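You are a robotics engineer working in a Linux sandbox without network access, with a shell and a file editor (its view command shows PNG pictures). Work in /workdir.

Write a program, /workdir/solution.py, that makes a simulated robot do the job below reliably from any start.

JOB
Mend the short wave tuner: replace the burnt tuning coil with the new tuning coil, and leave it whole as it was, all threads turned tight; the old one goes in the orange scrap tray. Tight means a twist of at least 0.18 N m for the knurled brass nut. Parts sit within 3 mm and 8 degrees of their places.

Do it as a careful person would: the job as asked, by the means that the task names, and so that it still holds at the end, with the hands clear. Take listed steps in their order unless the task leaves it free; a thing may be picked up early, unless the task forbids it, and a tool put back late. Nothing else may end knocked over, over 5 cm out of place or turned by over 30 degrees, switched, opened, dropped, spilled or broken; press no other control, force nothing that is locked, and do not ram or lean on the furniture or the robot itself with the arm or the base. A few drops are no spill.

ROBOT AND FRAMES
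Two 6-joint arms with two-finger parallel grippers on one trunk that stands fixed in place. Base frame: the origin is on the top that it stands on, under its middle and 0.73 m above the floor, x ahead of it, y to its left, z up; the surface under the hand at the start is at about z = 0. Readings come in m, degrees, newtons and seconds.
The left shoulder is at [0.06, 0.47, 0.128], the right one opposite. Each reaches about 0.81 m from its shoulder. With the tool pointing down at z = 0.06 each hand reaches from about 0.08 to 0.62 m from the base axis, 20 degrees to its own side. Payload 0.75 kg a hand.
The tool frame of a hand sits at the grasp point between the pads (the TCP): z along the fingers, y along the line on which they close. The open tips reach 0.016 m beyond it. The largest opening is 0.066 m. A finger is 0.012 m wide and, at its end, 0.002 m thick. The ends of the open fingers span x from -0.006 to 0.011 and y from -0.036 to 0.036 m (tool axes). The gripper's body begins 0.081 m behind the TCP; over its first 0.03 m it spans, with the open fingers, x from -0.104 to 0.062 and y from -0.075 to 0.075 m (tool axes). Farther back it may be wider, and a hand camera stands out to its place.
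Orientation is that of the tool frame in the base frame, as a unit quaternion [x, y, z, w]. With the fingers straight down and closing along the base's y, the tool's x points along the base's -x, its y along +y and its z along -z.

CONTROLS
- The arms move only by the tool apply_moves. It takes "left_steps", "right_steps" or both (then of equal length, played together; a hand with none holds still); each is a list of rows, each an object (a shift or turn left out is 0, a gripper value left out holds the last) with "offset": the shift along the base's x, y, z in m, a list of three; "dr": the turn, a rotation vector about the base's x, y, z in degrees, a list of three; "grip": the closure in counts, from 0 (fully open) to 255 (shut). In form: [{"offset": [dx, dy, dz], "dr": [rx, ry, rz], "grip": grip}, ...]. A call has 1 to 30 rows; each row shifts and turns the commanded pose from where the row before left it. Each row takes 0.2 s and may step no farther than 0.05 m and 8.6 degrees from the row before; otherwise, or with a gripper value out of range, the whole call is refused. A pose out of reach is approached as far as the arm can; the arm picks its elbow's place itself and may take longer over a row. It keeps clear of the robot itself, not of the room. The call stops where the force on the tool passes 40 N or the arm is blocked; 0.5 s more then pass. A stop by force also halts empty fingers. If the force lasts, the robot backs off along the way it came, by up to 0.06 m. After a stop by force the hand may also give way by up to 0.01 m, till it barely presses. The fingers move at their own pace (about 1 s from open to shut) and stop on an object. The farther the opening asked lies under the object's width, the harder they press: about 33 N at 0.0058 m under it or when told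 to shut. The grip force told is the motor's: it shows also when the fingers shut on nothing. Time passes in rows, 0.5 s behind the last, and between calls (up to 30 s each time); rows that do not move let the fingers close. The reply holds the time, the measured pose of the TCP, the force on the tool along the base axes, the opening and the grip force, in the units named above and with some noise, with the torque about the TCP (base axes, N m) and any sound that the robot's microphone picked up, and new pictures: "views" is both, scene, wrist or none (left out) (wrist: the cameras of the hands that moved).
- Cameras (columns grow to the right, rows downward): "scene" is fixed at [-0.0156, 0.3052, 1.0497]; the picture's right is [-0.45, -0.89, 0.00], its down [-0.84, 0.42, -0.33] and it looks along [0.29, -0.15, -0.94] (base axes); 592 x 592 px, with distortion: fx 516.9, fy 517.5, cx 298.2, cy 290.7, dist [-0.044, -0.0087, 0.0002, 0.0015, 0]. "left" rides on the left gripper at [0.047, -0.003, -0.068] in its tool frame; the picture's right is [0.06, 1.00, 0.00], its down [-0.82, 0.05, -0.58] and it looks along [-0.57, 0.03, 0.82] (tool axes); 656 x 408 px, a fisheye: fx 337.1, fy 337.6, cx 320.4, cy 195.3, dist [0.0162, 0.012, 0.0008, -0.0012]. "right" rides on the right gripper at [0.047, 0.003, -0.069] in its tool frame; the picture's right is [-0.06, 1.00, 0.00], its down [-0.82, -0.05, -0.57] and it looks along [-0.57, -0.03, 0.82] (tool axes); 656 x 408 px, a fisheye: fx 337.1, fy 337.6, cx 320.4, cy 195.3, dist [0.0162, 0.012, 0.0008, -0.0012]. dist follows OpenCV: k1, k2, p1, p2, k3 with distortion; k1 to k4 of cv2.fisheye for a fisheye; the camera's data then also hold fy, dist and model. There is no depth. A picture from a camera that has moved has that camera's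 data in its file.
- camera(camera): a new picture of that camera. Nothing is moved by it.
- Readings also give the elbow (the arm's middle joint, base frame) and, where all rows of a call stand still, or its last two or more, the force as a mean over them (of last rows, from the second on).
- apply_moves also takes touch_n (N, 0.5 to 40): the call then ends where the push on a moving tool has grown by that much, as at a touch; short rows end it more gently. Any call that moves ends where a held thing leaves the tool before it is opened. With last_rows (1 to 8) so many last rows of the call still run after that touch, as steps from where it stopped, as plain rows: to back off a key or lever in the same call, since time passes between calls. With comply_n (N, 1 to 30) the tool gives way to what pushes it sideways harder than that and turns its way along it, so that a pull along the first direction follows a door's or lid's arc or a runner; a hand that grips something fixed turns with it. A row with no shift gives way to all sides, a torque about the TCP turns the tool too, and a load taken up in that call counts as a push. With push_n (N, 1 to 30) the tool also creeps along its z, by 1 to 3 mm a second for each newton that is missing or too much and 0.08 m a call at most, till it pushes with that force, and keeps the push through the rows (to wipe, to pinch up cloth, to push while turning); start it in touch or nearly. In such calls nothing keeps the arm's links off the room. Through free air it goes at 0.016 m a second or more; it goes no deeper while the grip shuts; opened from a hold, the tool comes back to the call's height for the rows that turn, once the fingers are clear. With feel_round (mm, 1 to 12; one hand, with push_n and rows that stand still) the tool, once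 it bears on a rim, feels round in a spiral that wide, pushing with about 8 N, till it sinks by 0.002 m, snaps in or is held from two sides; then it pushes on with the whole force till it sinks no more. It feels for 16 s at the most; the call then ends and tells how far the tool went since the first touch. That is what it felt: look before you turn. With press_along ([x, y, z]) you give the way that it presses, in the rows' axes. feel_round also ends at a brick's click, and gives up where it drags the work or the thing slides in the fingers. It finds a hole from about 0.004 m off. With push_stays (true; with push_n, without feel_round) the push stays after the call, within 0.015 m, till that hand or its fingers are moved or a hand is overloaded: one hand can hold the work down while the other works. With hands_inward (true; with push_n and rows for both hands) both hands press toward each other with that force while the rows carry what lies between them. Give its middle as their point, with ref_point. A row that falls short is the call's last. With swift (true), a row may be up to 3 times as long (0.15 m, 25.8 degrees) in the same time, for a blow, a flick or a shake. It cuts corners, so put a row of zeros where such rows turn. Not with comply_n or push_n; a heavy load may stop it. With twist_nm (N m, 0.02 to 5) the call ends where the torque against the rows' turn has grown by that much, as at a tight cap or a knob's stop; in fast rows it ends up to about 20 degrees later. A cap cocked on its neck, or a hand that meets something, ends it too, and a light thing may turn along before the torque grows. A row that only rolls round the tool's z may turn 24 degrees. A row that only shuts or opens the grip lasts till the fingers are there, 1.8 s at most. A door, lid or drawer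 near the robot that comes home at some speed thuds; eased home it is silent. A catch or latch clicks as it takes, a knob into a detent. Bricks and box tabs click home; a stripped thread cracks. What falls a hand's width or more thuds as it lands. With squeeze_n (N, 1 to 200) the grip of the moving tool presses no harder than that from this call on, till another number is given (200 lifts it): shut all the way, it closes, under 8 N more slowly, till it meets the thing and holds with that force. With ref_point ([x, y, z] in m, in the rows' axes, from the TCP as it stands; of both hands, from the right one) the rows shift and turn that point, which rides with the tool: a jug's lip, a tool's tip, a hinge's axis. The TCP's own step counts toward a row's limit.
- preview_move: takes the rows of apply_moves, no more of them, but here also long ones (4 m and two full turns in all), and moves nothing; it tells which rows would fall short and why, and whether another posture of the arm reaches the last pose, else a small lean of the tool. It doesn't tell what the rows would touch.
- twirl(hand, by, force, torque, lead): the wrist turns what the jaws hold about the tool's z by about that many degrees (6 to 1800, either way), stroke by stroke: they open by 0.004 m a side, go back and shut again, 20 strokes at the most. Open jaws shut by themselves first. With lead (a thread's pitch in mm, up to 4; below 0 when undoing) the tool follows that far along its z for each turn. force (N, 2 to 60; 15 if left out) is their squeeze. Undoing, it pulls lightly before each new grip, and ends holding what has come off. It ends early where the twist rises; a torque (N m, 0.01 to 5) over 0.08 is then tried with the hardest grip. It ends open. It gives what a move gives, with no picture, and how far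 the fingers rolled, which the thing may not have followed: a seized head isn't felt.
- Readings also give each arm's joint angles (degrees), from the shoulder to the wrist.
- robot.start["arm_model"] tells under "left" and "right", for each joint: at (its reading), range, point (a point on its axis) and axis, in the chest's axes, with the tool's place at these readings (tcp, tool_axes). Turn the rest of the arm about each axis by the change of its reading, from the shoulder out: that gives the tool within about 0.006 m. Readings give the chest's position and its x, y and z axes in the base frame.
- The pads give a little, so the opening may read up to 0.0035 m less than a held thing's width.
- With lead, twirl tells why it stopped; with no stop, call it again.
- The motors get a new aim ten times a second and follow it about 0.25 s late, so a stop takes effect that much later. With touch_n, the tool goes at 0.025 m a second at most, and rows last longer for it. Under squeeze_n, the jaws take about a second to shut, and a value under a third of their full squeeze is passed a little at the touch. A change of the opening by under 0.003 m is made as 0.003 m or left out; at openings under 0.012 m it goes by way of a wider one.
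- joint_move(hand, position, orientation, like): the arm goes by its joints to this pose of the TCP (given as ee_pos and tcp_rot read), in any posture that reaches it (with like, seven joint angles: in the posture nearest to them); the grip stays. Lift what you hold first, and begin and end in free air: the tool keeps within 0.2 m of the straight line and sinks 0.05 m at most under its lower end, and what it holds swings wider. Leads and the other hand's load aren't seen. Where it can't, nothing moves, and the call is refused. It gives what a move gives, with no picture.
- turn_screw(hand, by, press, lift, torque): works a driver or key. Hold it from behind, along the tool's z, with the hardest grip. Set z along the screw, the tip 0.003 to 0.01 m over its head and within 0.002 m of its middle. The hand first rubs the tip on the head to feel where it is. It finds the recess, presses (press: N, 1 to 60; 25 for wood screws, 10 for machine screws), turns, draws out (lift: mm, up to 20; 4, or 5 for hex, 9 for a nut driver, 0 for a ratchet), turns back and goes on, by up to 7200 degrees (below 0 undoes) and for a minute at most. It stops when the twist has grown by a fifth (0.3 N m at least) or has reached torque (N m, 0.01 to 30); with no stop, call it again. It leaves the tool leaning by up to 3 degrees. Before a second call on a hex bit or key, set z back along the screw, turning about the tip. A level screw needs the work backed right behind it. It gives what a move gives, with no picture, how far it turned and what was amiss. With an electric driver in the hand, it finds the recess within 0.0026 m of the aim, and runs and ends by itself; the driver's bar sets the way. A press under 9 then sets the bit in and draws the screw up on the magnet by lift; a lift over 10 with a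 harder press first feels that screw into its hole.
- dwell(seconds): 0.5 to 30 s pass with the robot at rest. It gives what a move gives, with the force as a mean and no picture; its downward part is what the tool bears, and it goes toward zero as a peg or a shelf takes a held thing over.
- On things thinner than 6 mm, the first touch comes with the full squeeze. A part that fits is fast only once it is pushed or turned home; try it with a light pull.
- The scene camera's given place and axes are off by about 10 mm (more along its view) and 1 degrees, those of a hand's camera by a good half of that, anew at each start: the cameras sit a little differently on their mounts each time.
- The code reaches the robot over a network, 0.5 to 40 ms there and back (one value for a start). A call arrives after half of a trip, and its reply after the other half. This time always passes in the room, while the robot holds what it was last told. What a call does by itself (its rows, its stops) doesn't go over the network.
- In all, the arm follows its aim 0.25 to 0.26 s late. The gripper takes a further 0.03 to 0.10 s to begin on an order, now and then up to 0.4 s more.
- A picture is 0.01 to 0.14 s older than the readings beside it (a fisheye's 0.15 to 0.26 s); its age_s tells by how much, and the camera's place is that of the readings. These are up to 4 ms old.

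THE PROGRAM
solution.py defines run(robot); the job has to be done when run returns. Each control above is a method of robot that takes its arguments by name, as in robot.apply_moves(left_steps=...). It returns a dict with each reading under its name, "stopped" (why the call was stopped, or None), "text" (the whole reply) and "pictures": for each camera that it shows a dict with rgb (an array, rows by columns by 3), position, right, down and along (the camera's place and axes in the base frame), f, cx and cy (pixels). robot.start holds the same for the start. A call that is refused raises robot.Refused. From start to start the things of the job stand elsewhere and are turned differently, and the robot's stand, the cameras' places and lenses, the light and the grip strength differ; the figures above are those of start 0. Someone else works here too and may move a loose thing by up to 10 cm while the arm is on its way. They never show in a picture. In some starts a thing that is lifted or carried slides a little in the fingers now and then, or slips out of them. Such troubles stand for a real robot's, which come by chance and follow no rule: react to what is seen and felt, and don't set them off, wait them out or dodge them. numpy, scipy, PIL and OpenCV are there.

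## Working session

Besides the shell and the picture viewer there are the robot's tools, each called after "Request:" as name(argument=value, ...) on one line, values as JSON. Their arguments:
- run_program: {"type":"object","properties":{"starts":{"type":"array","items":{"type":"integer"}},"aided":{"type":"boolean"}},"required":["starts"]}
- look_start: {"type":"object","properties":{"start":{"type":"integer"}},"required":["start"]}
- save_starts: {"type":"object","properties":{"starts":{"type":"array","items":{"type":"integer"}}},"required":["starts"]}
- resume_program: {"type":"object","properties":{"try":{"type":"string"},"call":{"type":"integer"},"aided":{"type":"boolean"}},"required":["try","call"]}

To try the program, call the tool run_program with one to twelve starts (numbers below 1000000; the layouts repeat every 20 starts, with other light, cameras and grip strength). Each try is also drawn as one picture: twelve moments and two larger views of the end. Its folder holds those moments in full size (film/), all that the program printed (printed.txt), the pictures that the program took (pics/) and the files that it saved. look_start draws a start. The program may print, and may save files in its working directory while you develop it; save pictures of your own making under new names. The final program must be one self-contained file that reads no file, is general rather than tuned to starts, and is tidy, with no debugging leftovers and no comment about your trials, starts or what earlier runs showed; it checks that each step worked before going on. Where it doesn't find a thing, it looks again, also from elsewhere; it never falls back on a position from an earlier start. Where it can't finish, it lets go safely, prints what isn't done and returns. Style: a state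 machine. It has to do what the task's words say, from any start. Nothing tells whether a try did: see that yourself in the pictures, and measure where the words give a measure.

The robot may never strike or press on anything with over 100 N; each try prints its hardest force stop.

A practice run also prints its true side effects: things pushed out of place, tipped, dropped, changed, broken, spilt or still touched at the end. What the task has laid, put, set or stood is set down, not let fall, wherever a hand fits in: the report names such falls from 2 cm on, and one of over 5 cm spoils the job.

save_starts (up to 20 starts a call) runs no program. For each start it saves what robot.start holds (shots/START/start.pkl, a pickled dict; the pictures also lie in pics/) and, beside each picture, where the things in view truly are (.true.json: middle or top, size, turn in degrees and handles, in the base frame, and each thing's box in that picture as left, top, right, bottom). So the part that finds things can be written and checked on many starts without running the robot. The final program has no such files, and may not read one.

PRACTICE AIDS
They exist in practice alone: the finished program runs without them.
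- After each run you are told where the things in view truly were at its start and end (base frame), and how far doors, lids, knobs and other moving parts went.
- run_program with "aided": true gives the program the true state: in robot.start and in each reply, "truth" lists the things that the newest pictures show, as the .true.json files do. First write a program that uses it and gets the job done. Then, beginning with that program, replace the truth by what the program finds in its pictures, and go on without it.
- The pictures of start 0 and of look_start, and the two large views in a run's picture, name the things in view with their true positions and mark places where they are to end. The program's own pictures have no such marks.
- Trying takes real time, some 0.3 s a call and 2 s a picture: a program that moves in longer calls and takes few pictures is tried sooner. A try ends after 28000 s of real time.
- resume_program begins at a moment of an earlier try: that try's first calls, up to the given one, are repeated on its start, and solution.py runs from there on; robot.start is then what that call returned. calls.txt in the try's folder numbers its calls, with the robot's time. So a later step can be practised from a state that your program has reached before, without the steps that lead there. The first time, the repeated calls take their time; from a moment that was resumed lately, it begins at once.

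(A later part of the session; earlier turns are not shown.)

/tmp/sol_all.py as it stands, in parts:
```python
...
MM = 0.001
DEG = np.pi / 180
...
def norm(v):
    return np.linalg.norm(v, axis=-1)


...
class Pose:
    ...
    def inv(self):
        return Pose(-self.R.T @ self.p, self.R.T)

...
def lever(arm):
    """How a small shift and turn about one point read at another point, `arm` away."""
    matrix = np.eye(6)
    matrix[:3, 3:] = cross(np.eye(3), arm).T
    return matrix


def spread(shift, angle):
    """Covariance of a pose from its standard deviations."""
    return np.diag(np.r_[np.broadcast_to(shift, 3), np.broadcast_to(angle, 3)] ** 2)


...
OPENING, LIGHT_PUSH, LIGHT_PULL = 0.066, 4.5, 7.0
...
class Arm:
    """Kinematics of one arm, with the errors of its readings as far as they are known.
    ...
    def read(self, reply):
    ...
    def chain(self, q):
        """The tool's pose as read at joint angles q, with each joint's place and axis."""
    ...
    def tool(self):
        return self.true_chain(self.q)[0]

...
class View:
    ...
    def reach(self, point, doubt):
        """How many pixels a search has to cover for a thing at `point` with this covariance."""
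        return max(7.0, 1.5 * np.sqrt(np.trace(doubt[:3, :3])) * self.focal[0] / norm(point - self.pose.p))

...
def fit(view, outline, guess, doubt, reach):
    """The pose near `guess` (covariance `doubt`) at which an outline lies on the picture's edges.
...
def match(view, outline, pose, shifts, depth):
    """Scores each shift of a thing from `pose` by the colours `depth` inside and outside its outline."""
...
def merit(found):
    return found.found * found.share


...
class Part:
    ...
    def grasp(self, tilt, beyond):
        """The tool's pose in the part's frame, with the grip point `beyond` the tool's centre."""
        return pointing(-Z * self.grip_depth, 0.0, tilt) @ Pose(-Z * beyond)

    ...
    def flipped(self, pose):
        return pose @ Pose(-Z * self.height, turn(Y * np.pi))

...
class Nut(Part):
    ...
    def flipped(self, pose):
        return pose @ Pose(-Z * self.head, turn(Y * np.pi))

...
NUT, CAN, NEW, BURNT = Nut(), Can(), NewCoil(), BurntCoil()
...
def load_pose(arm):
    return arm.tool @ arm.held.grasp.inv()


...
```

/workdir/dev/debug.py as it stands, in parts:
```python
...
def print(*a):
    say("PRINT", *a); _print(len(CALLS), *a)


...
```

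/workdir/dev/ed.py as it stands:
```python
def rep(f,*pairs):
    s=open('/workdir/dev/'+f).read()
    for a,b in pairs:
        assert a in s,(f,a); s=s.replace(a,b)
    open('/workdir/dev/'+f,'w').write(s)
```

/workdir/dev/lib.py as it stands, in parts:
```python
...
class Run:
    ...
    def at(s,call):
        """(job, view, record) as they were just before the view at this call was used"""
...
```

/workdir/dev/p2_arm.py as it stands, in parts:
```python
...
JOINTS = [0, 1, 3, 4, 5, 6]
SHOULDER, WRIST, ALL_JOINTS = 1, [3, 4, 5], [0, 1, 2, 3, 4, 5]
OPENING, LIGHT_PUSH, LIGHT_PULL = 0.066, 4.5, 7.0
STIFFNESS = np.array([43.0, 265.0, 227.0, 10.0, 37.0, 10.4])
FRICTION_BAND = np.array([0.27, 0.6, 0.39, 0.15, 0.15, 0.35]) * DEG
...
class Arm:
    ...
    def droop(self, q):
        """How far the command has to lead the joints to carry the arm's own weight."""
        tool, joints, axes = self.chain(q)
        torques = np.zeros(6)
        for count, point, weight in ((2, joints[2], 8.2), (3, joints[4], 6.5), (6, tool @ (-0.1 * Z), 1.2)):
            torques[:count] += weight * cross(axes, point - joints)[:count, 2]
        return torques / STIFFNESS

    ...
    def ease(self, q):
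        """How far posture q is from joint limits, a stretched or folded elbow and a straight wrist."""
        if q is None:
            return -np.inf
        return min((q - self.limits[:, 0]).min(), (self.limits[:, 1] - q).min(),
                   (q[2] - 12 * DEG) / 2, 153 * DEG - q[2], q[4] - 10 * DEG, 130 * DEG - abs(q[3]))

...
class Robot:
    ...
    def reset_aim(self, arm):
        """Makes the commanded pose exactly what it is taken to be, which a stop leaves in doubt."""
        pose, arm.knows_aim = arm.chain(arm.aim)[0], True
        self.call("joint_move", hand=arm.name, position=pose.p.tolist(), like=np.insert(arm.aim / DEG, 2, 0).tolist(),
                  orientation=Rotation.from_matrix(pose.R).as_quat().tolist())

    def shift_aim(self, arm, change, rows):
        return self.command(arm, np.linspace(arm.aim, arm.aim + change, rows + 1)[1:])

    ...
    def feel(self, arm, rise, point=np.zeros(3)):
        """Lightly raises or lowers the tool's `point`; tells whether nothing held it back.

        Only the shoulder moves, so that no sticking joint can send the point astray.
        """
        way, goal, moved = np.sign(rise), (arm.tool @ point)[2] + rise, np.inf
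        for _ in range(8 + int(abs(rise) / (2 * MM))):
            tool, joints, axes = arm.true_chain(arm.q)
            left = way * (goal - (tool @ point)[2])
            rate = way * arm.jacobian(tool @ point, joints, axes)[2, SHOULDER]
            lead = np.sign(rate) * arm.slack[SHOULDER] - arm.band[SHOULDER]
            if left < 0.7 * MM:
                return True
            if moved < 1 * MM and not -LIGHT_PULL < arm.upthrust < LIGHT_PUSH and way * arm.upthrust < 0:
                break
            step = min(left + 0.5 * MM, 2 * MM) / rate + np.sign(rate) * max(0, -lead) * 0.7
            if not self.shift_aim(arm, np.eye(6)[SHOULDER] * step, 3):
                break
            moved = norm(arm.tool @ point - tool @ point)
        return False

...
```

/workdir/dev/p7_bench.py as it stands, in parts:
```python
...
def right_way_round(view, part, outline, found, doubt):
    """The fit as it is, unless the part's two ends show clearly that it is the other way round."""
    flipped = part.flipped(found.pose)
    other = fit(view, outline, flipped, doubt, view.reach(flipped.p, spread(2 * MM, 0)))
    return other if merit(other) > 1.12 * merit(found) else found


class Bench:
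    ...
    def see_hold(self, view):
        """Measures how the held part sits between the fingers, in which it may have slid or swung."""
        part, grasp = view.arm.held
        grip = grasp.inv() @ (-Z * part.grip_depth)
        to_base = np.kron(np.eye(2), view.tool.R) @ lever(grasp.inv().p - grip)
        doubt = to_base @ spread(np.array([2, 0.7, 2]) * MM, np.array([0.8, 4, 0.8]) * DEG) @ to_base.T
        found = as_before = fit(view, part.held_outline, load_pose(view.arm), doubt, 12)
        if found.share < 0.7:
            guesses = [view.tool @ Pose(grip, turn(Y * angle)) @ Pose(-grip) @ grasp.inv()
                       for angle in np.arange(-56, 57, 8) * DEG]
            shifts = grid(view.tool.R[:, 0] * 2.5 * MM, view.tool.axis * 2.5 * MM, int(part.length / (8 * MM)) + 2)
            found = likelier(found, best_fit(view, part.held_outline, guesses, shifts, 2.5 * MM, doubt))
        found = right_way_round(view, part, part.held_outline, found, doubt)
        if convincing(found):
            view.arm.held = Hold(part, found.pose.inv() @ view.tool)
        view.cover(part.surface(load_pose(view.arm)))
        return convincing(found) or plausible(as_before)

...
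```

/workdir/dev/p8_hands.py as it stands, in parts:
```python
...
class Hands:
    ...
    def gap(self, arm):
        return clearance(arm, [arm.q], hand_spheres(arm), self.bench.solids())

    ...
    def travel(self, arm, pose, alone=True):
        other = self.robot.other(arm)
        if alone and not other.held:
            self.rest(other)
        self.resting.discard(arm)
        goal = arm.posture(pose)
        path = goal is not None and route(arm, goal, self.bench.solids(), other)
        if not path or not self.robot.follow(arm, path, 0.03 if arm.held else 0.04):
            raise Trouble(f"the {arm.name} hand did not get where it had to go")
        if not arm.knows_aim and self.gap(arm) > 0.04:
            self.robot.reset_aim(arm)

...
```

```bash
cd /workdir/dev; export PYTHONPATH=.:$PYTHONPATH; cat > /tmp/a.py <<'E'
from lib import *
r=Run(sys.argv[1]); a=Arm(sys.argv[2],r.d['start'])
for k in range(int(sys.argv[3]),int(sys.argv[4])):
    n,ar,x=r.calls[k-1]
    if n=='camera': continue
    a.read(x); print(k,n[:5],a.chain(a.q)[0].p*1e3,a.q/DEG,round(a.upthrust,1),x[a.name+'_wrist_force'])
E
cp /tmp/a.py t_up.py; python3 t_up.py 034_start130 right 93 108;  python3 t_up.py 034_start130 right 116 126; grep -h "feel 5.0" ../runs/03[34]*/log.txt | awk '{print $4,$5,$10}' | sort | uniq -c | sort -k3,3n | tail -40 | tr '\n' ';'
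```

```text
93 apply [342.52 -40.32 154.75] [ 55.24  31.76  57.78   3.72  88.82 144.2 ] -0.7 [2.4, 1.6, -0.7]
94 apply [342.6  -40.28 154.9 ] [ 55.15  31.74  57.79   3.93  88.79 144.01] 0.1 [2.2, 2.1, 0.3]
95 apply [344.65 -39.86 155.79] [  54.97   31.72   57.68    3.97   88.48 -144.38] -0.3 [1.2, 1.7, -0.1]
96 apply [344.68 -39.92 155.87] [  54.98   31.88   57.38    3.92   88.8  -144.79] -0.7 [4.3, 5.5, -0.2]
97 apply [344.68 -39.93 155.87] [  55.03   31.88   57.38    3.8    88.8  -144.82] -1.1 [6.4, 7.7, -0.4]
98 apply [344.69 -40.   155.87] [  55.02   31.87   57.39    3.79   88.81 -144.83] -1.3 [6.4, 8.7, -0.4]
99 apply [344.61 -39.99 155.87] [  55.03   31.87   57.39    3.8    88.81 -144.82] -5.7 [1.9, 4.3, -5.6]
100 apply [344.   -40.95 155.78] [  55.03   31.87   57.4     3.79   89.13 -144.86] -3.8 [4.6, 6.8, -3.0]
101 apply [343.89 -40.98 155.83] [  55.03   31.84   57.44    3.79   89.12 -144.86] -6.3 [3.4, 5.3, -6.0]
102 apply [343.86 -41.11 155.8 ] [  55.03   31.81   57.49    3.79   89.09 -144.86] -6.2 [5.3, 7.0, -5.7]
103 apply [343.59 -41.14 156.01] [  55.05   31.8    57.47    3.8    89.16 -144.92] -3.2 [6.4, 8.8, -2.3]
104 apply [342.61 -41.7  156.07] [  55.03   31.78   57.5     3.98   89.42 -144.92] -7.9 [3.1, 5.2, -7.9]
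105 apply [340.61 -42.48 156.17] [  55.12   31.77   57.5     4.1    89.93 -144.92] -11.9 [0.3, 2.1, -11.9]
106 apply [339.91 -42.5  156.09] [  55.13   31.86   57.37    4.23   90.18 -144.91] 0.1 [-1.6, -1.5, -0.2]
107 apply [339.2  -42.65 157.  ] [  55.14   31.82   57.26    4.33   90.44 -144.9 ] -2.1 [-0.7, 0.3, -2.2]
116 apply [337.57 -42.85 154.4 ] [ 55.71  31.72  57.88   3.28  90.09 144.89] 3.3 [2.5, 4.7, 3.8]
117 apply [338.15 -43.15 154.99] [  55.58   31.49   58.16    3.39   89.77 -144.4 ] 0.0 [-1.4, -0.7, -0.3]
118 apply [338.11 -43.18 154.95] [  55.57   31.5    58.15    3.42   89.79 -145.21] -0.7 [3.2, 3.8, -0.5]
119 apply [338.12 -43.26 154.96] [  55.57   31.5    58.16    3.42   89.8  -145.21] -4.8 [0.8, 1.5, -4.9]
120 apply [338.11 -43.19 155.04] [  55.57   31.49   58.15    3.42   89.8  -145.21] -0.8 [4.7, 7.1, -0.3]
121 apply [338.12 -43.26 155.05] [  55.57   31.49   58.16    3.42   89.8  -145.21] -3.4 [5.3, 9.0, -2.8]
122 apply [338.12 -43.26 155.05] [  55.57   31.49   58.16    3.41   89.8  -145.31] -6.1 [4.4, 6.7, -5.8]
123 apply [338.14 -43.23 155.07] [  55.58   31.48   58.16    3.38   89.79 -145.42] -5.1 [6.7, 8.7, -4.5]
124 apply [337.85 -43.42 155.1 ] [  55.58   31.45   58.22    3.42   89.82 -145.41] -8.1 [4.4, 6.1, -8.2]
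125 apply [337.86 -43.45 154.94] [  55.57   31.45   58.25    3.42   89.8  -145.48] -0.0 [2.9, 2.8, 0.3]
      1 False 4 -7.1;      1 False 4 -7.3;      1 False 4 -8.4;      1 False 4 -8.5;      1 False 4 -8.7;      1 True 4 -0.2;      1 True 4 -0.3;      1 True 4 -1.0;      2 False 4 -7.8;      1 False 5 -10.0;      1 False 5 -10.5;      1 False 5 -11.2;      1 False 5 -7.1;      1 False 5 -8.3;      1 False 5 -8.6;      1 False 5 -8.8;      1 False 5 -8.9;      1 True 5 -0.1;      1 True 5 -0.6;      1 True 5 -0.7;      1 True 5 -1.2;      1 True 5 -1.4;      1 True 5 -1.7;      1 True 5 -2.5;      1 False 6 -7.2;      1 False 6 -7.3;      1 False 6 -7.6;      1 False 6 -7.7;      1 False 6 -8.4;      1 False 6 -9.5;      1 True 6 -0.6;      1 True 6 -0.9;      2 True 6 -1.5;      1 False 7 -8.1;      1 False 7 -9.1;      1 True 7 -1.2;      1 True 7 -1.4;      1 True 7 0.5;      1 True 8 -0.1;      1 False 10 -11.9;
```

```bash
cd /workdir/dev; export PYTHONPATH=.:$PYTHONPATH; ./L 034_start138 345 400 200; cat > t_flip.py <<'E'
from lib import *
rows=[]
for p in sorted(glob.glob('../runs/0[23][0-9]_*/views.pkl')):
    n=p.split('/')[2]; R=Run(n)
    for v in R.views:
        if not v['held']: continue
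        job,view,rec=R.at(v['call']); part,grasp=view.arm.held
        grip = grasp.inv() @ (-Z * part.grip_depth)
        to_base = np.kron(np.eye(2), view.tool.R) @ lever(grasp.inv().p - grip)
        doubt = to_base @ spread(np.array([2, 0.7, 2]) * MM, np.array([0.8, 4, 0.8]) * DEG) @ to_base.T
        f=fit(view,part.held_outline,load_pose(view.arm),doubt,12)
        fl=part.flipped(f.pose); o=fit(view,part.held_outline,fl,doubt,view.reach(fl.p,spread(2*MM,0)))
        rows.append((part.name,merit(o)/max(merit(f),1e-3),n,v['call'],f.found,round(f.share,2),o.found,round(o.share,2)))
for name in ('nut','can','new coil','burnt coil'):
    rr=sorted([r for r in rows if r[0]==name],key=lambda r:-r[1]); print(name,len(rr),'median',np.median([r[1] for r in rr]).round(2))
    for r in rr[:6]: print('  ',round(r[1],2),r[2:])
E
python3 t_flip.py
```

```text
 350   settle 5 [ 0.6  0.2  0.5 -0.1 -0.2 -0.1]
 351 gripped l w 52.8 up 0.0 tw 0.00 load [-100.3 -122.4   83.2]
 355   feel 7.0 True 4 l w 52.8 up -2.3 tw -0.03 load [-100.  -123.1   93.3]
 358   hold True 4 94/0.93 change [ 0.4 -0.  -0.5 -0.3 -0.1 -0. ] err [-0.2  1.6  1.9] tilt 0/0
 361   hold True 9 65/0.90 change [ -0.1   0.3  71.5   0.  179.6  -0.9] err [0.2 3.2 1.1] tilt 180/1
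 361   tuner True 1 55/0.95 rod moved in view [ 0.8 -0.5 -0.6] err [0.4 1.2 0. ] tilt 0/0
 361 PRINT Trouble in putting the can back: the left hand did not get where it had to go
 361 STATE recover
 365   hold True 4 90/0.89 change [   0.5   -0.4  -71.8   -0.  -179.8    0.9] err [-1.3  2.9 -0.5] tilt 1/1
 365 PRINT Trouble in getting the hands free and finding what is lost: the left hand cannot put the can down as it holds it
 365 STATE recover
 369   hold True 4 92/0.91 change [0. 0. 0. 0. 0. 0.] err [-0.4  2.2  2.6] tilt 0/0
 369   see scrap tray 19/0.86 None  
 372   feel -10.5 False 2 l w 52.8 up 5.7 tw 0.05 load [-101.  -123.    84.9]
 372 lowered 2.9 l w 52.8 up 5.7 tw 0.05 load [-101.  -123.    84.9]
 373   exert [0. 0. 0.] l w 52.8 up 2.1 tw -0.01 load [-101.3 -121.8   84.6]
 375 STATE put_on_can
 379   see scrap tray 57/0.84 [ 349.5 -178.3   -0. ]  err [4.5 1.7 0. ] tilt 0/0
 379   see burnt coil 47/0.75 [ 339.1 -148.7   30.8]  err [-0.1  1.3  1.8] tilt 92/90
 379   see can 105/0.81 [243.9 -60.   82. ]  err [-0.   2.1  0. ] tilt 0/0
 379 plan can ('left', 0, array([70.5, 47.7, 45.8,  2. , 85.6, -2.6]))
 383   see can 106/0.85 [244.  -60.7  84.3]  err [-0.   1.1  2.3] tilt 0/0
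 389   settle 5 [-0.1  0.3 -1.6  0.1  0.   0.2]
 390 gripped l w 51.8 up 4.6 tw 0.04 load [-101.1 -123.    84.4]
 395   feel 7.0 True 5 l w 51.8 up -0.3 tw 0.01 load [-100.8 -122.5   93. ]
 398   hold True 4 93/0.92 change [ 0.3 -0.1 -0.1 -0.1  0.6  0. ] err [-0.3  0.9  2.6] tilt 0/0
nut 191 median 0.51
   0.93 ('032_start128', 145, 64, 0.96, 69, 0.82)
   0.85 ('031_start61', 477, 43, 0.84, 51, 0.61)
   0.77 ('033_start101', 418, 58, 0.83, 57, 0.65)
   0.77 ('033_start101', 137, 51, 0.76, 50, 0.6)
   0.76 ('034_start138', 460, 50, 0.71, 49, 0.56)
   0.76 ('032_start128', 415, 63, 0.89, 61, 0.69)
can 186 median 0.64
   1.84 ('034_start138', 365, 56, 0.78, 90, 0.89)
   1.36 ('034_start138', 361, 66, 0.65, 65, 0.9)
   1.02 ('033_start122', 153, 80, 0.77, 69, 0.91)
   0.94 ('033_start112', 167, 67, 0.7, 46, 0.96)
   0.92 ('034_start127', 395, 91, 0.83, 74, 0.95)
   0.89 ('034_start101', 373, 80, 0.78, 64, 0.88)
new coil 154 median 0.65
   0.89 ('033_start114', 268, 77, 0.67, 72, 0.64)
   0.87 ('034_start130', 280, 70, 0.67, 65, 0.62)
   0.86 ('032_start9', 278, 85, 0.69, 77, 0.65)
   0.84 ('032_start108', 280, 60, 0.53, 55, 0.48)
   0.84 ('034_start130', 332, 74, 0.71, 67, 0.66)
   0.81 ('032_start119', 255, 63, 0.55, 56, 0.5)
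burnt coil 62 median 1.0
   1.1 ('034_start131', 226, 61, 0.77, 64, 0.81)
   1.07 ('032_start9', 242, 61, 0.73, 63, 0.75)
   1.06 ('034_start127', 240, 55, 0.65, 56, 0.68)
   1.06 ('032_start113', 247, 55, 0.67, 57, 0.69)
   1.06 ('029_start56', 284, 58, 0.69, 59, 0.72)
   1.06 ('033_start122', 222, 57, 0.7, 59, 0.72)
```

```bash
cd /workdir/dev; export PYTHONPATH=.:$PYTHONPATH; cat > /tmp/a.py <<'E'
from lib import *
import re
tot=0
for p in sorted(glob.glob('../runs/03[1-4]_*/views.pkl')):
    n=p.split('/')[2]; R=Run(n); arms={h[0]:Arm(h,R.d['start']) for h in ('left','right')}
    for line in open(f'../runs/{n}/log.txt'):
        m=re.match(r'\s*(\d+)\s+feel (\S+) (\w+) (\d+) (\w)',line)
        if not m: continue
        end,rise,res,cnt,h=int(m[1]),float(m[2]),m[3],int(m[4]),m[5]; a=arms[h]; P=[];U=[]; tot+=1
        for k in range(end-cnt,end+1):
            x=R.calls[k-1][2]
            if 'left_ee_pos' in x: a.read(x); P.append(a.chain(a.q)[0].p*1e3); U.append(a.upthrust)
        way=np.sign(rise)
        for i in range(1,len(P)-1):
            d=P[i]-P[i-1]
            if way*d[2]<0.7 and norm(d)>=1 and not -LIGHT_PULL<U[i]<LIGHT_PUSH and way*U[i]<0:
                print(n,end,rise,res,cnt,'step',i,d,round(U[i],1),'then',P[-1]-P[i],round(U[-1],1)); break
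print(tot)
E
python3 /tmp/a.py
```

```text
032_start107 194 -12.0 False 5 step 4 [ 0.76  1.07 -0.  ] 5.9 then [ 0.14  0.18 -0.04] 7.5
033_start115 188 -12.0 False 5 step 4 [ 0.78  0.76 -0.09] 6.5 then [0.02 0.18 0.  ] 9.9
033_start123 91 5.0 False 7 step 5 [-1.19 -0.52 -0.  ] -9.6 then [-0.05  0.06  0.05] -9.1
033_start126 192 -12.0 False 4 step 3 [0.03 1.22 0.19] 4.5 then [ 0.35  0.66 -0.1 ] 5.9
033_start130 209 -12.0 False 5 step 3 [-0.97  0.42  0.1 ] 4.6 then [ 1.04  1.41 -0.05] 9.5
033_start136 190 -7.5 False 4 step 2 [ 0.41 -1.03 -0.1 ] 6.0 then [ 0.1   0.06 -0.11] 7.6
034_start130 105 5.0 False 10 step 9 [-0.99 -0.55  0.06] -7.9 then [-2.   -0.78  0.1 ] -11.9
034_start131 232 -7.3 False 2 step 1 [ 0.91  0.36 -0.51] 9.6 then [ 0.1   0.13 -0.02] 13.0
700
```

```bash
cd /workdir/dev; export PYTHONPATH=.:$PYTHONPATH; cat > /tmp/e.py <<'E'
from ed import rep
rep('p2_arm.py',
("            if moved < 1 * MM and not","            if moved < 0.7 * MM and not"),
("            moved = norm(arm.tool @ point - tool @ point)\n","            moved = way * (arm.tool @ point - tool @ point)[2]\n"),
("(q[2] - 12 * DEG) / 2,","(q[2] - STRETCHED) / 2,"),
("SHOULDER, WRIST, ALL_JOINTS = 1, [3, 4, 5], [0, 1, 2, 3, 4, 5]\n","SHOULDER, WRIST, ALL_JOINTS = 1, [3, 4, 5], [0, 1, 2, 3, 4, 5]\nSTRETCHED = 16 * DEG\n"),
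("    def shift_aim(self, arm, change, rows):",'''    def bend_elbow(self, arm):
        """Draws in a stretched arm by its joints; led along a line, its elbow might bend the wrong way."""
        q = arm.q + (45 * DEG - arm.q[2]) * np.array([0, -0.55, 1, 0, -0.45, 0])
        arm.aim = q + arm.droop(q)
        self.reset_aim(arm)

    def shift_aim(self, arm, change, rows):'''))
rep('p8_hands.py',
("        self.resting.discard(arm)\n        goal =","        self.resting.discard(arm)\n        if arm.q[2] < STRETCHED + 6 * DEG and self.gap(arm) > 0.04:\n            self.robot.bend_elbow(arm)\n        goal ="))
rep('p7_bench.py',
("        found = right_way_round(view, part, part.held_outline, found, doubt)\n","        if part in (NUT, NEW):\n            found = right_way_round(view, part, part.held_outline, found, doubt)\n"))
E
python3 /tmp/e.py; cat build.sh; cat t_plan.py | head -40; timeout 500 python3 t_plan.py 2>&1 | tail -24 | cut -c1-220
```

```text
#!/bin/bash
# usage: build.sh [extra files]; concatenates the parts into solution.py
cd /workdir
cat dev/p[0-9]*.py "$@" > solution.py
python3 -c "import ast;ast.parse(open('solution.py').read())" && wc -l solution.py
from lib import *
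import json,time
def setup(s):
    st=pickle.load(open(f'/workdir/shots/{s}/start.pkl','rb')); J=Job(Link(st)); b=J.bench
    for a in J.robot.arms:
        v=b.view(st['pictures'][a.name],a); b.survey.see_fingers(v); b.see_tuner(v)
    b.board[:]=[[.2,b.tuner.p[1]-.4],[.53,b.tuner.p[1]+.48]]
    for a in J.robot.arms[::-1]:
        v=b.view(st['pictures'][a.name],a)
        for th in (STAND,NEW) if a.name=='left' else (TRAY,): b.see(v,th)
    if NEW in b.places: p=b.places[NEW]; b.places[NEW]=NEW.lying(p@(-Z*.03)*[1,1,0]+Z*.01,heading(p.axis))
    for th in (TRAY,STAND):
        if th in b.places: p=b.places[th]; b.places[th]=upright(p.p*[1,1,0],heading(p.R[:,0]))
    return J
def show(J,part,plan,targets=None):
    if plan is None: return 'NONE'
    a=plan.arm; g=plan.grasp; tilt=np.arctan2(g.axis[0],-g.axis[2])/DEG
    s1,_=J.best_spin(a,part,g,[J.bench.pose_of(part)]); o=f'{a.name[0]} t{tilt:.0f} s{s1:.1f}'
    if targets: 
        s2,p=J.best_spin(a,part,g,targets); o+=f'/{s2:.1f}'
        if part is NEW: o+=f' b{-(g.inv()@(-Z*part.grip_depth))[2]*-1e3:.0f} q{(a.posture(p@g)/DEG)[3:].round()}'
    return o
if __name__=='__main__':
  for s in [int(x) for x in sys.argv[1:]]:
    J=setup(s); b=J.bench; t0=time.time(); o=f'{s} y{b.tuner.p[1]:.2f} '
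    b.board[:]=[[b.tuner.p[0]-.143,b.tuner.p[1]-.4],[.53,b.tuner.p[1]+.48]]
    p=J.plan(NUT); o+='nut '+show(J,NUT,p,J.standing_room(NUT)); b.note(NUT,J.best_spin(p.arm,NUT,p.grasp,J.standing_room(NUT))[1]); o+=f' {b.places[NUT].p*1e3}'
    p=J.plan(CAN,J.standing_room(CAN)); o+=' | can '+show(J,CAN,p,J.standing_room(CAN)); b.note(CAN,J.best_spin(p.arm,CAN,p.grasp,J.standing_room(CAN))[1])
    o+=f' {(b.tuner.inv()@b.places[CAN].p)[:2]}'
    b.forget(BURNT); b.on_rod[NEW]=.118; b.places.pop(NEW,None); print(o)
    for part,spots in ((CAN,[b.places[CAN].p*[1,1,0]+Z*.01,b.tuner@np.array([-.11,-.03,.01])]),(NUT,[b.places[NUT].p*[1,1,0],b.tuner@np.array([-.11,0,.01]),b.tuner@np.array([.1,0,.01]),b.tuner@np.array([-.04,.04,DECK])])):
        T=[b.tuner+Z*part.loose]
        for spot in spots:
            o=f'   {part.name} {spot*1e3}: '
            for nm,pose in [('up',part.standing(spot)),('inv',Pose(spot,turn(Y*np.pi)))]+[(w,part.lying(spot,w*DEG)) for w in (0,90,180,270)]:
                b.places[part]=pose; p=J.plan(part,T); how='rod'
                if p is None: p=J.plan(part,J.standing_room(part)); how='stand'
                if p is None: p=J.plan(part,J.lying_room(part)); how='lie'
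                o+=f'{nm}>'+(f'{how} {p.arm.name[0]}{np.arctan2(p.grasp.axis[0],-p.grasp.axis[2])/DEG:.0f}' if p else 'NONE')+' | '
            print(o,f't{time.time()-t0:.0f}',flush=True)
```

```bash
cd /workdir/dev; export PYTHONPATH=.:$PYTHONPATH; python3 - <<'E'
from ed import rep
rep('p8_hands.py',("STRETCHED + 6 * DEG and","STRETCHED and"))
E
timeout 550 python3 t_plan.py 0 2 5 7 2>&1 | cut -c1-230; ./build.sh dev/debug.py
```

```text
0 y0.06 nut l t0 s0.0/0.0 [155.44 140.15  13.  ] | can l t0 s0.0/0.4 [-0.1  -0.12]
   can [235.7  -66.75  10.  ]: up>rod l0 | inv>lie r-125 | 0>rod r-55 | 90>rod l-55 | 180>rod r-55 | 270>rod r-55 |  t4
   can [227.89  28.46  10.  ]: up>rod l0 | inv>lie l140 | 0>rod r62 | 90>rod l-62 | 180>rod l-62 | 270>rod r55 |  t9
   nut [155.44 140.15   0.  ]: up>rod l0 | inv>lie l140 | 0>rod l-55 | 90>rod l-62 | 180>rod l-55 | 270>rod r-55 |  t17
   nut [228.58  58.45  10.  ]: up>rod l0 | inv>lie l140 | 0>lie l-90 | 90>rod l-62 | 180>rod l-62 | 270>rod l62 |  t30
   nut [438.52  53.63  10.  ]: up>rod l0 | inv>NONE | 0>NONE | 90>lie l72 | 180>NONE | 270>NONE |  t39
   nut [299.48  96.83  56.  ]: up>rod l0 | inv>lie l125 | 0>lie l108 | 90>rod l-62 | 180>rod l35 | 270>lie l108 |  t48
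2 y-0.05 nut r t0 s0.0/0.0 [ 156.51 -122.13   13.  ] | can r t0 s0.1/0.0 [-0.1  -0.12]
   can [ 240.39 -169.19   10.  ]: up>rod r0 | inv>lie r-125 | 0>rod r-55 | 90>rod l-55 | 180>rod r35 | 270>rod r-55 |  t3
   can [232.7  -73.97  10.  ]: up>rod r0 | inv>lie r140 | 0>rod r62 | 90>rod r55 | 180>rod r-55 | 270>rod r-62 |  t8
   nut [ 156.51 -122.13    0.  ]: up>rod r0 | inv>lie r140 | 0>rod r-55 | 90>rod l-62 | 180>rod r-62 | 270>rod r-62 |  t17
   nut [233.44 -43.98  10.  ]: up>rod r0 | inv>lie r140 | 0>lie l-90 | 90>rod l-62 | 180>rod r-62 | 270>rod r-62 |  t28
   nut [443.37 -49.1   10.  ]: up>rod r0 | inv>NONE | 0>NONE | 90>lie r-108 | 180>NONE | 270>lie r-72 |  t37
   nut [304.39  -5.7   56.  ]: up>rod r0 | inv>lie l125 | 0>lie l108 | 90>rod l-62 | 180>rod r-55 | 270>lie l108 |  t47
5 y-0.09 nut r t0 s0.0/0.0 [ 156.5  -175.33   13.  ] | can r t0 s0.0/0.0 [-0.1  -0.12]
   can [ 241.92 -219.52   10.  ]: up>rod r0 | inv>lie r140 | 0>rod r-55 | 90>rod r-55 | 180>rod r-55 | 270>rod r-62 |  t4
   can [ 231.02 -124.62   10.  ]: up>rod r0 | inv>lie l140 | 0>rod r62 | 90>rod r55 | 180>rod r-55 | 270>rod r-55 |  t7
   nut [ 156.5  -175.33    0.  ]: up>rod r0 | inv>lie r140 | 0>rod r-55 | 90>rod l-55 | 180>rod r-55 | 270>rod r-62 |  t14
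   nut [230.74 -94.62  10.  ]: up>rod r0 | inv>lie r140 | 0>lie r-90 | 90>rod l-62 | 180>rod r-55 | 270>rod r-62 |  t24
   nut [440.73 -92.63  10.  ]: up>rod r0 | inv>NONE | 0>NONE | 90>lie r-72 | 180>NONE | 270>lie r72 |  t33
   nut [300.36 -53.96  56.  ]: up>rod r0 | inv>lie r125 | 0>lie l108 | 90>rod l-62 | 180>rod r-55 | 270>lie l108 |  t43
7 y0.01 nut l t0 s0.2/0.1 [160.03 154.15  13.  ] | can r t15 s0.0/0.0 [-0.1  -0.12]
   can [ 245.15 -110.81   10.  ]: up>rod r15 | inv>lie r-125 | 0>rod r-55 | 90>rod l-55 | 180>rod r-55 | 270>rod r-55 |  t5
   can [235.11 -15.81  10.  ]: up>rod r15 | inv>lie r-125 | 0>rod r62 | 90>rod l-62 | 180>rod r-62 | 270>rod r55 |  t10
   nut [160.03 154.15   0.  ]: up>rod l0 | inv>lie l140 | 0>rod l-55 | 90>rod l-62 | 180>rod l-55 | 270>rod r-55 |  t18
   nut [235.09  14.19  10.  ]: up>rod l0 | inv>lie r140 | 0>lie l-90 | 90>rod l-62 | 180>lie l90 | 270>rod r-62 |  t32
   nut [445.09  14.28  10.  ]: up>NONE | inv>NONE | 0>NONE | 90>NONE | 180>NONE | 270>NONE |  t43
   nut [305.08  54.22  56.  ]: up>rod l0 | inv>lie l125 | 0>lie l108 | 90>rod l-62 | 180>rod r-55 | 270>lie l108 |  t53
2312 solution.py
```

```bash
cd /workdir/dev; export PYTHONPATH=.:$PYTHONPATH; cat ../shots/135/pics/000_scene.true.json | head -c 2500; echo; cat t_yaw.py; python3 t_yaw.py "screening can" 033_start130 034_start130 032_start100 032_start128 | cut -c1-600; tail -20 ../runs/034_start130/printed.txt; ls ../runs/034_start130
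```

```text
{"time_s": 0.0, "things": [{"name": "screening can", "centre": [0.345, -0.09, 0.092], "size": [0.052, 0.053, 0.072], "yaw": -90.0, "tilt": 0, "foot_top_z": [0.056, 0.128], "box": [304, 250, 349, 322]}, {"name": "new tuning coil", "centre": [0.329, 0.136, 0.026], "size": [0.031, 0.033, 0.06], "yaw": -114.0, "tilt": 90, "foot_top_z": [0.003, 0.048], "box": [232, 280, 271, 302]}, {"name": "knurled brass nut", "centre": [0.345, -0.09, 0.134], "size": [0.027, 0.027, 0.013], "yaw": -90.0, "tilt": 0, "foot_top_z": [0.128, 0.141], "box": [315, 242, 338, 257]}, {"name": "orange scrap tray", "top": [0.345, -0.33, 0.014], "size": [0.122, 0.092], "yaw": -90.0}, {"name": "tuner case", "centre": [0.345, -0.05, 0.076], "size": [0.19, 0.12, 0.131], "yaw": -90.0, "tilt": 0, "foot_top_z": [0.01, 0.141], "box": [244, 244, 392, 371]}, {"name": "tuner repair board", "centre": [0.365, -0.05, 0.01], "size": [0.88, 0.33, 0.02], "yaw": -90.0, "tilt": 0, "foot_top_z": [0.0, 0.02], "box": [171, 254, 605, 589]}, {"name": "orange scrap tray", "centre": [0.345, -0.33, 0.025], "size": [0.13, 0.1, 0.03], "yaw": -90.0, "tilt": 0, "foot_top_z": [0.01, 0.04], "box": [353, 375, 519, 477]}, {"name": "blue antistatic t-shirt", "centre": [0.635, -0.168, 0.049], "corners": [[0.72, -0.268, 0.007], [0.698, -0.092, 0.067], [0.546, -0.096, 0.009], [0.562, -0.307, 0.015]], "top_z": 0.15, "own_corners": [[0.543, -0.176, 0.01], [0.645, -0.148, 0.007], [0.554, -0.296, 0.017], [0.567, -0.108, 0.006]], "lies_open": 0.12, "neck": [0.743, -0.199, 0.01], "box": [496, 226, 605, 297]}, {"name": "washing basket", "centre": [0.643, -0.19, 0.06], "size": [0.3, 0.21, 0.12], "yaw": -90.0, "tilt": 0, "foot_top_z": [0.0, 0.12], "box": [445, 229, 605, 413]}, {"name": "tuner leaflet", "centre": [0.645, 0.178, 0.133], "size":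 [0.42, 0.193, 0.265], "yaw": -90.0, "tilt": 0, "foot_top_z": [0.0, 0.265], "box": [330, 109, 554, 323]}]}
"""true yaw/height of a part over a run"""
from lib import *
for run in sys.argv[2:]:
    r=Run(run); out=[]; last=None
    for rec in r.views:
        t=[x for x in rec['truth'] or [] if x['name']==sys.argv[1] and 'centre' in x]
        if t:
            cur=(round(t[0].get('yaw',t[0].get('turn',0))),t[0]['tilt'],round(t[0]['centre'][2]*1e3))
            if cur!=last: out.append(f"{rec['call']}:{cur}")
            last=cur
    print(run,' '.join(out))
print(t[0])
033_start130 1:(-90, 0, 92) 186:(-90, 1, 190) 189:(-90, 0, 88) 198:(-90, 0, 46) 388:(-90, 0, 91) 391:(-90, 0, 190) 395:(-90, 0, 113) 411:(-90, 1, 100) 423:(-90, 0, 92) 595:(-84, 0, 92) 638:(-79, 0, 92) 679:(-30, 0, 92) 721:(-11, 0, 92) 762:(84, 0, 92) 803:(-168, 0, 92)
034_start130 1:(-90, 0, 92) 110:(-92, 0, 92) 129:(-93, 0, 92) 177:(-92, 2, 192) 180:(-14, 1, 90) 189:(-14, 0, 46) 390:(-14, 0, 92) 393:(-16, 0, 191) 397:(-16, 0, 110) 414:(-17, 1, 98) 426:(-16, 0, 92)
032_start100 1:(-90, 0, 92) 175:(-90, 1, 190) 178:(-90, 0, 90) 188:(-89, 0, 46) 386:(-89, 0, 92) 389:(-90, 0, 191) 393:(-90, 0, 110) 401:(-90, 0, 102) 410:(-90, 0, 92) 651:(-87, 0, 92) 695:(-81, 0, 92) 740:(-72, 0, 92) 783:(-49, 0, 92)
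032_start128 1:(-90, 0, 92) 173:(-90, 1, 190) 176:(-90, 0, 92) 189:(-90, 0, 46) 366:(-90, 1, 92) 369:(-91, 1, 191) 373:(-91, 0, 109) 387:(-91, 1, 100) 397:(-91, 0, 92) 563:(-79, 0, 92) 604:(-78, 0, 92) 645:(-76, 0, 92) 688:(-67, 0, 92) 771:(-27, 0, 92)
{'name': 'screening can', 'centre': [0.345, 0.059, 0.092], 'size': [0.052, 0.053, 0.072], 'yaw': -27.0, 'tilt': 0, 'foot_top_z': [0.056, 0.128]}
852 The nut took 0.29 N m, and 0.28 N m in a new grip, after 6.1 turns.
860 The tuner is mended.
calls.txt
film
film.png
log.txt
pics
printed.txt
solution.py
views.pkl
```

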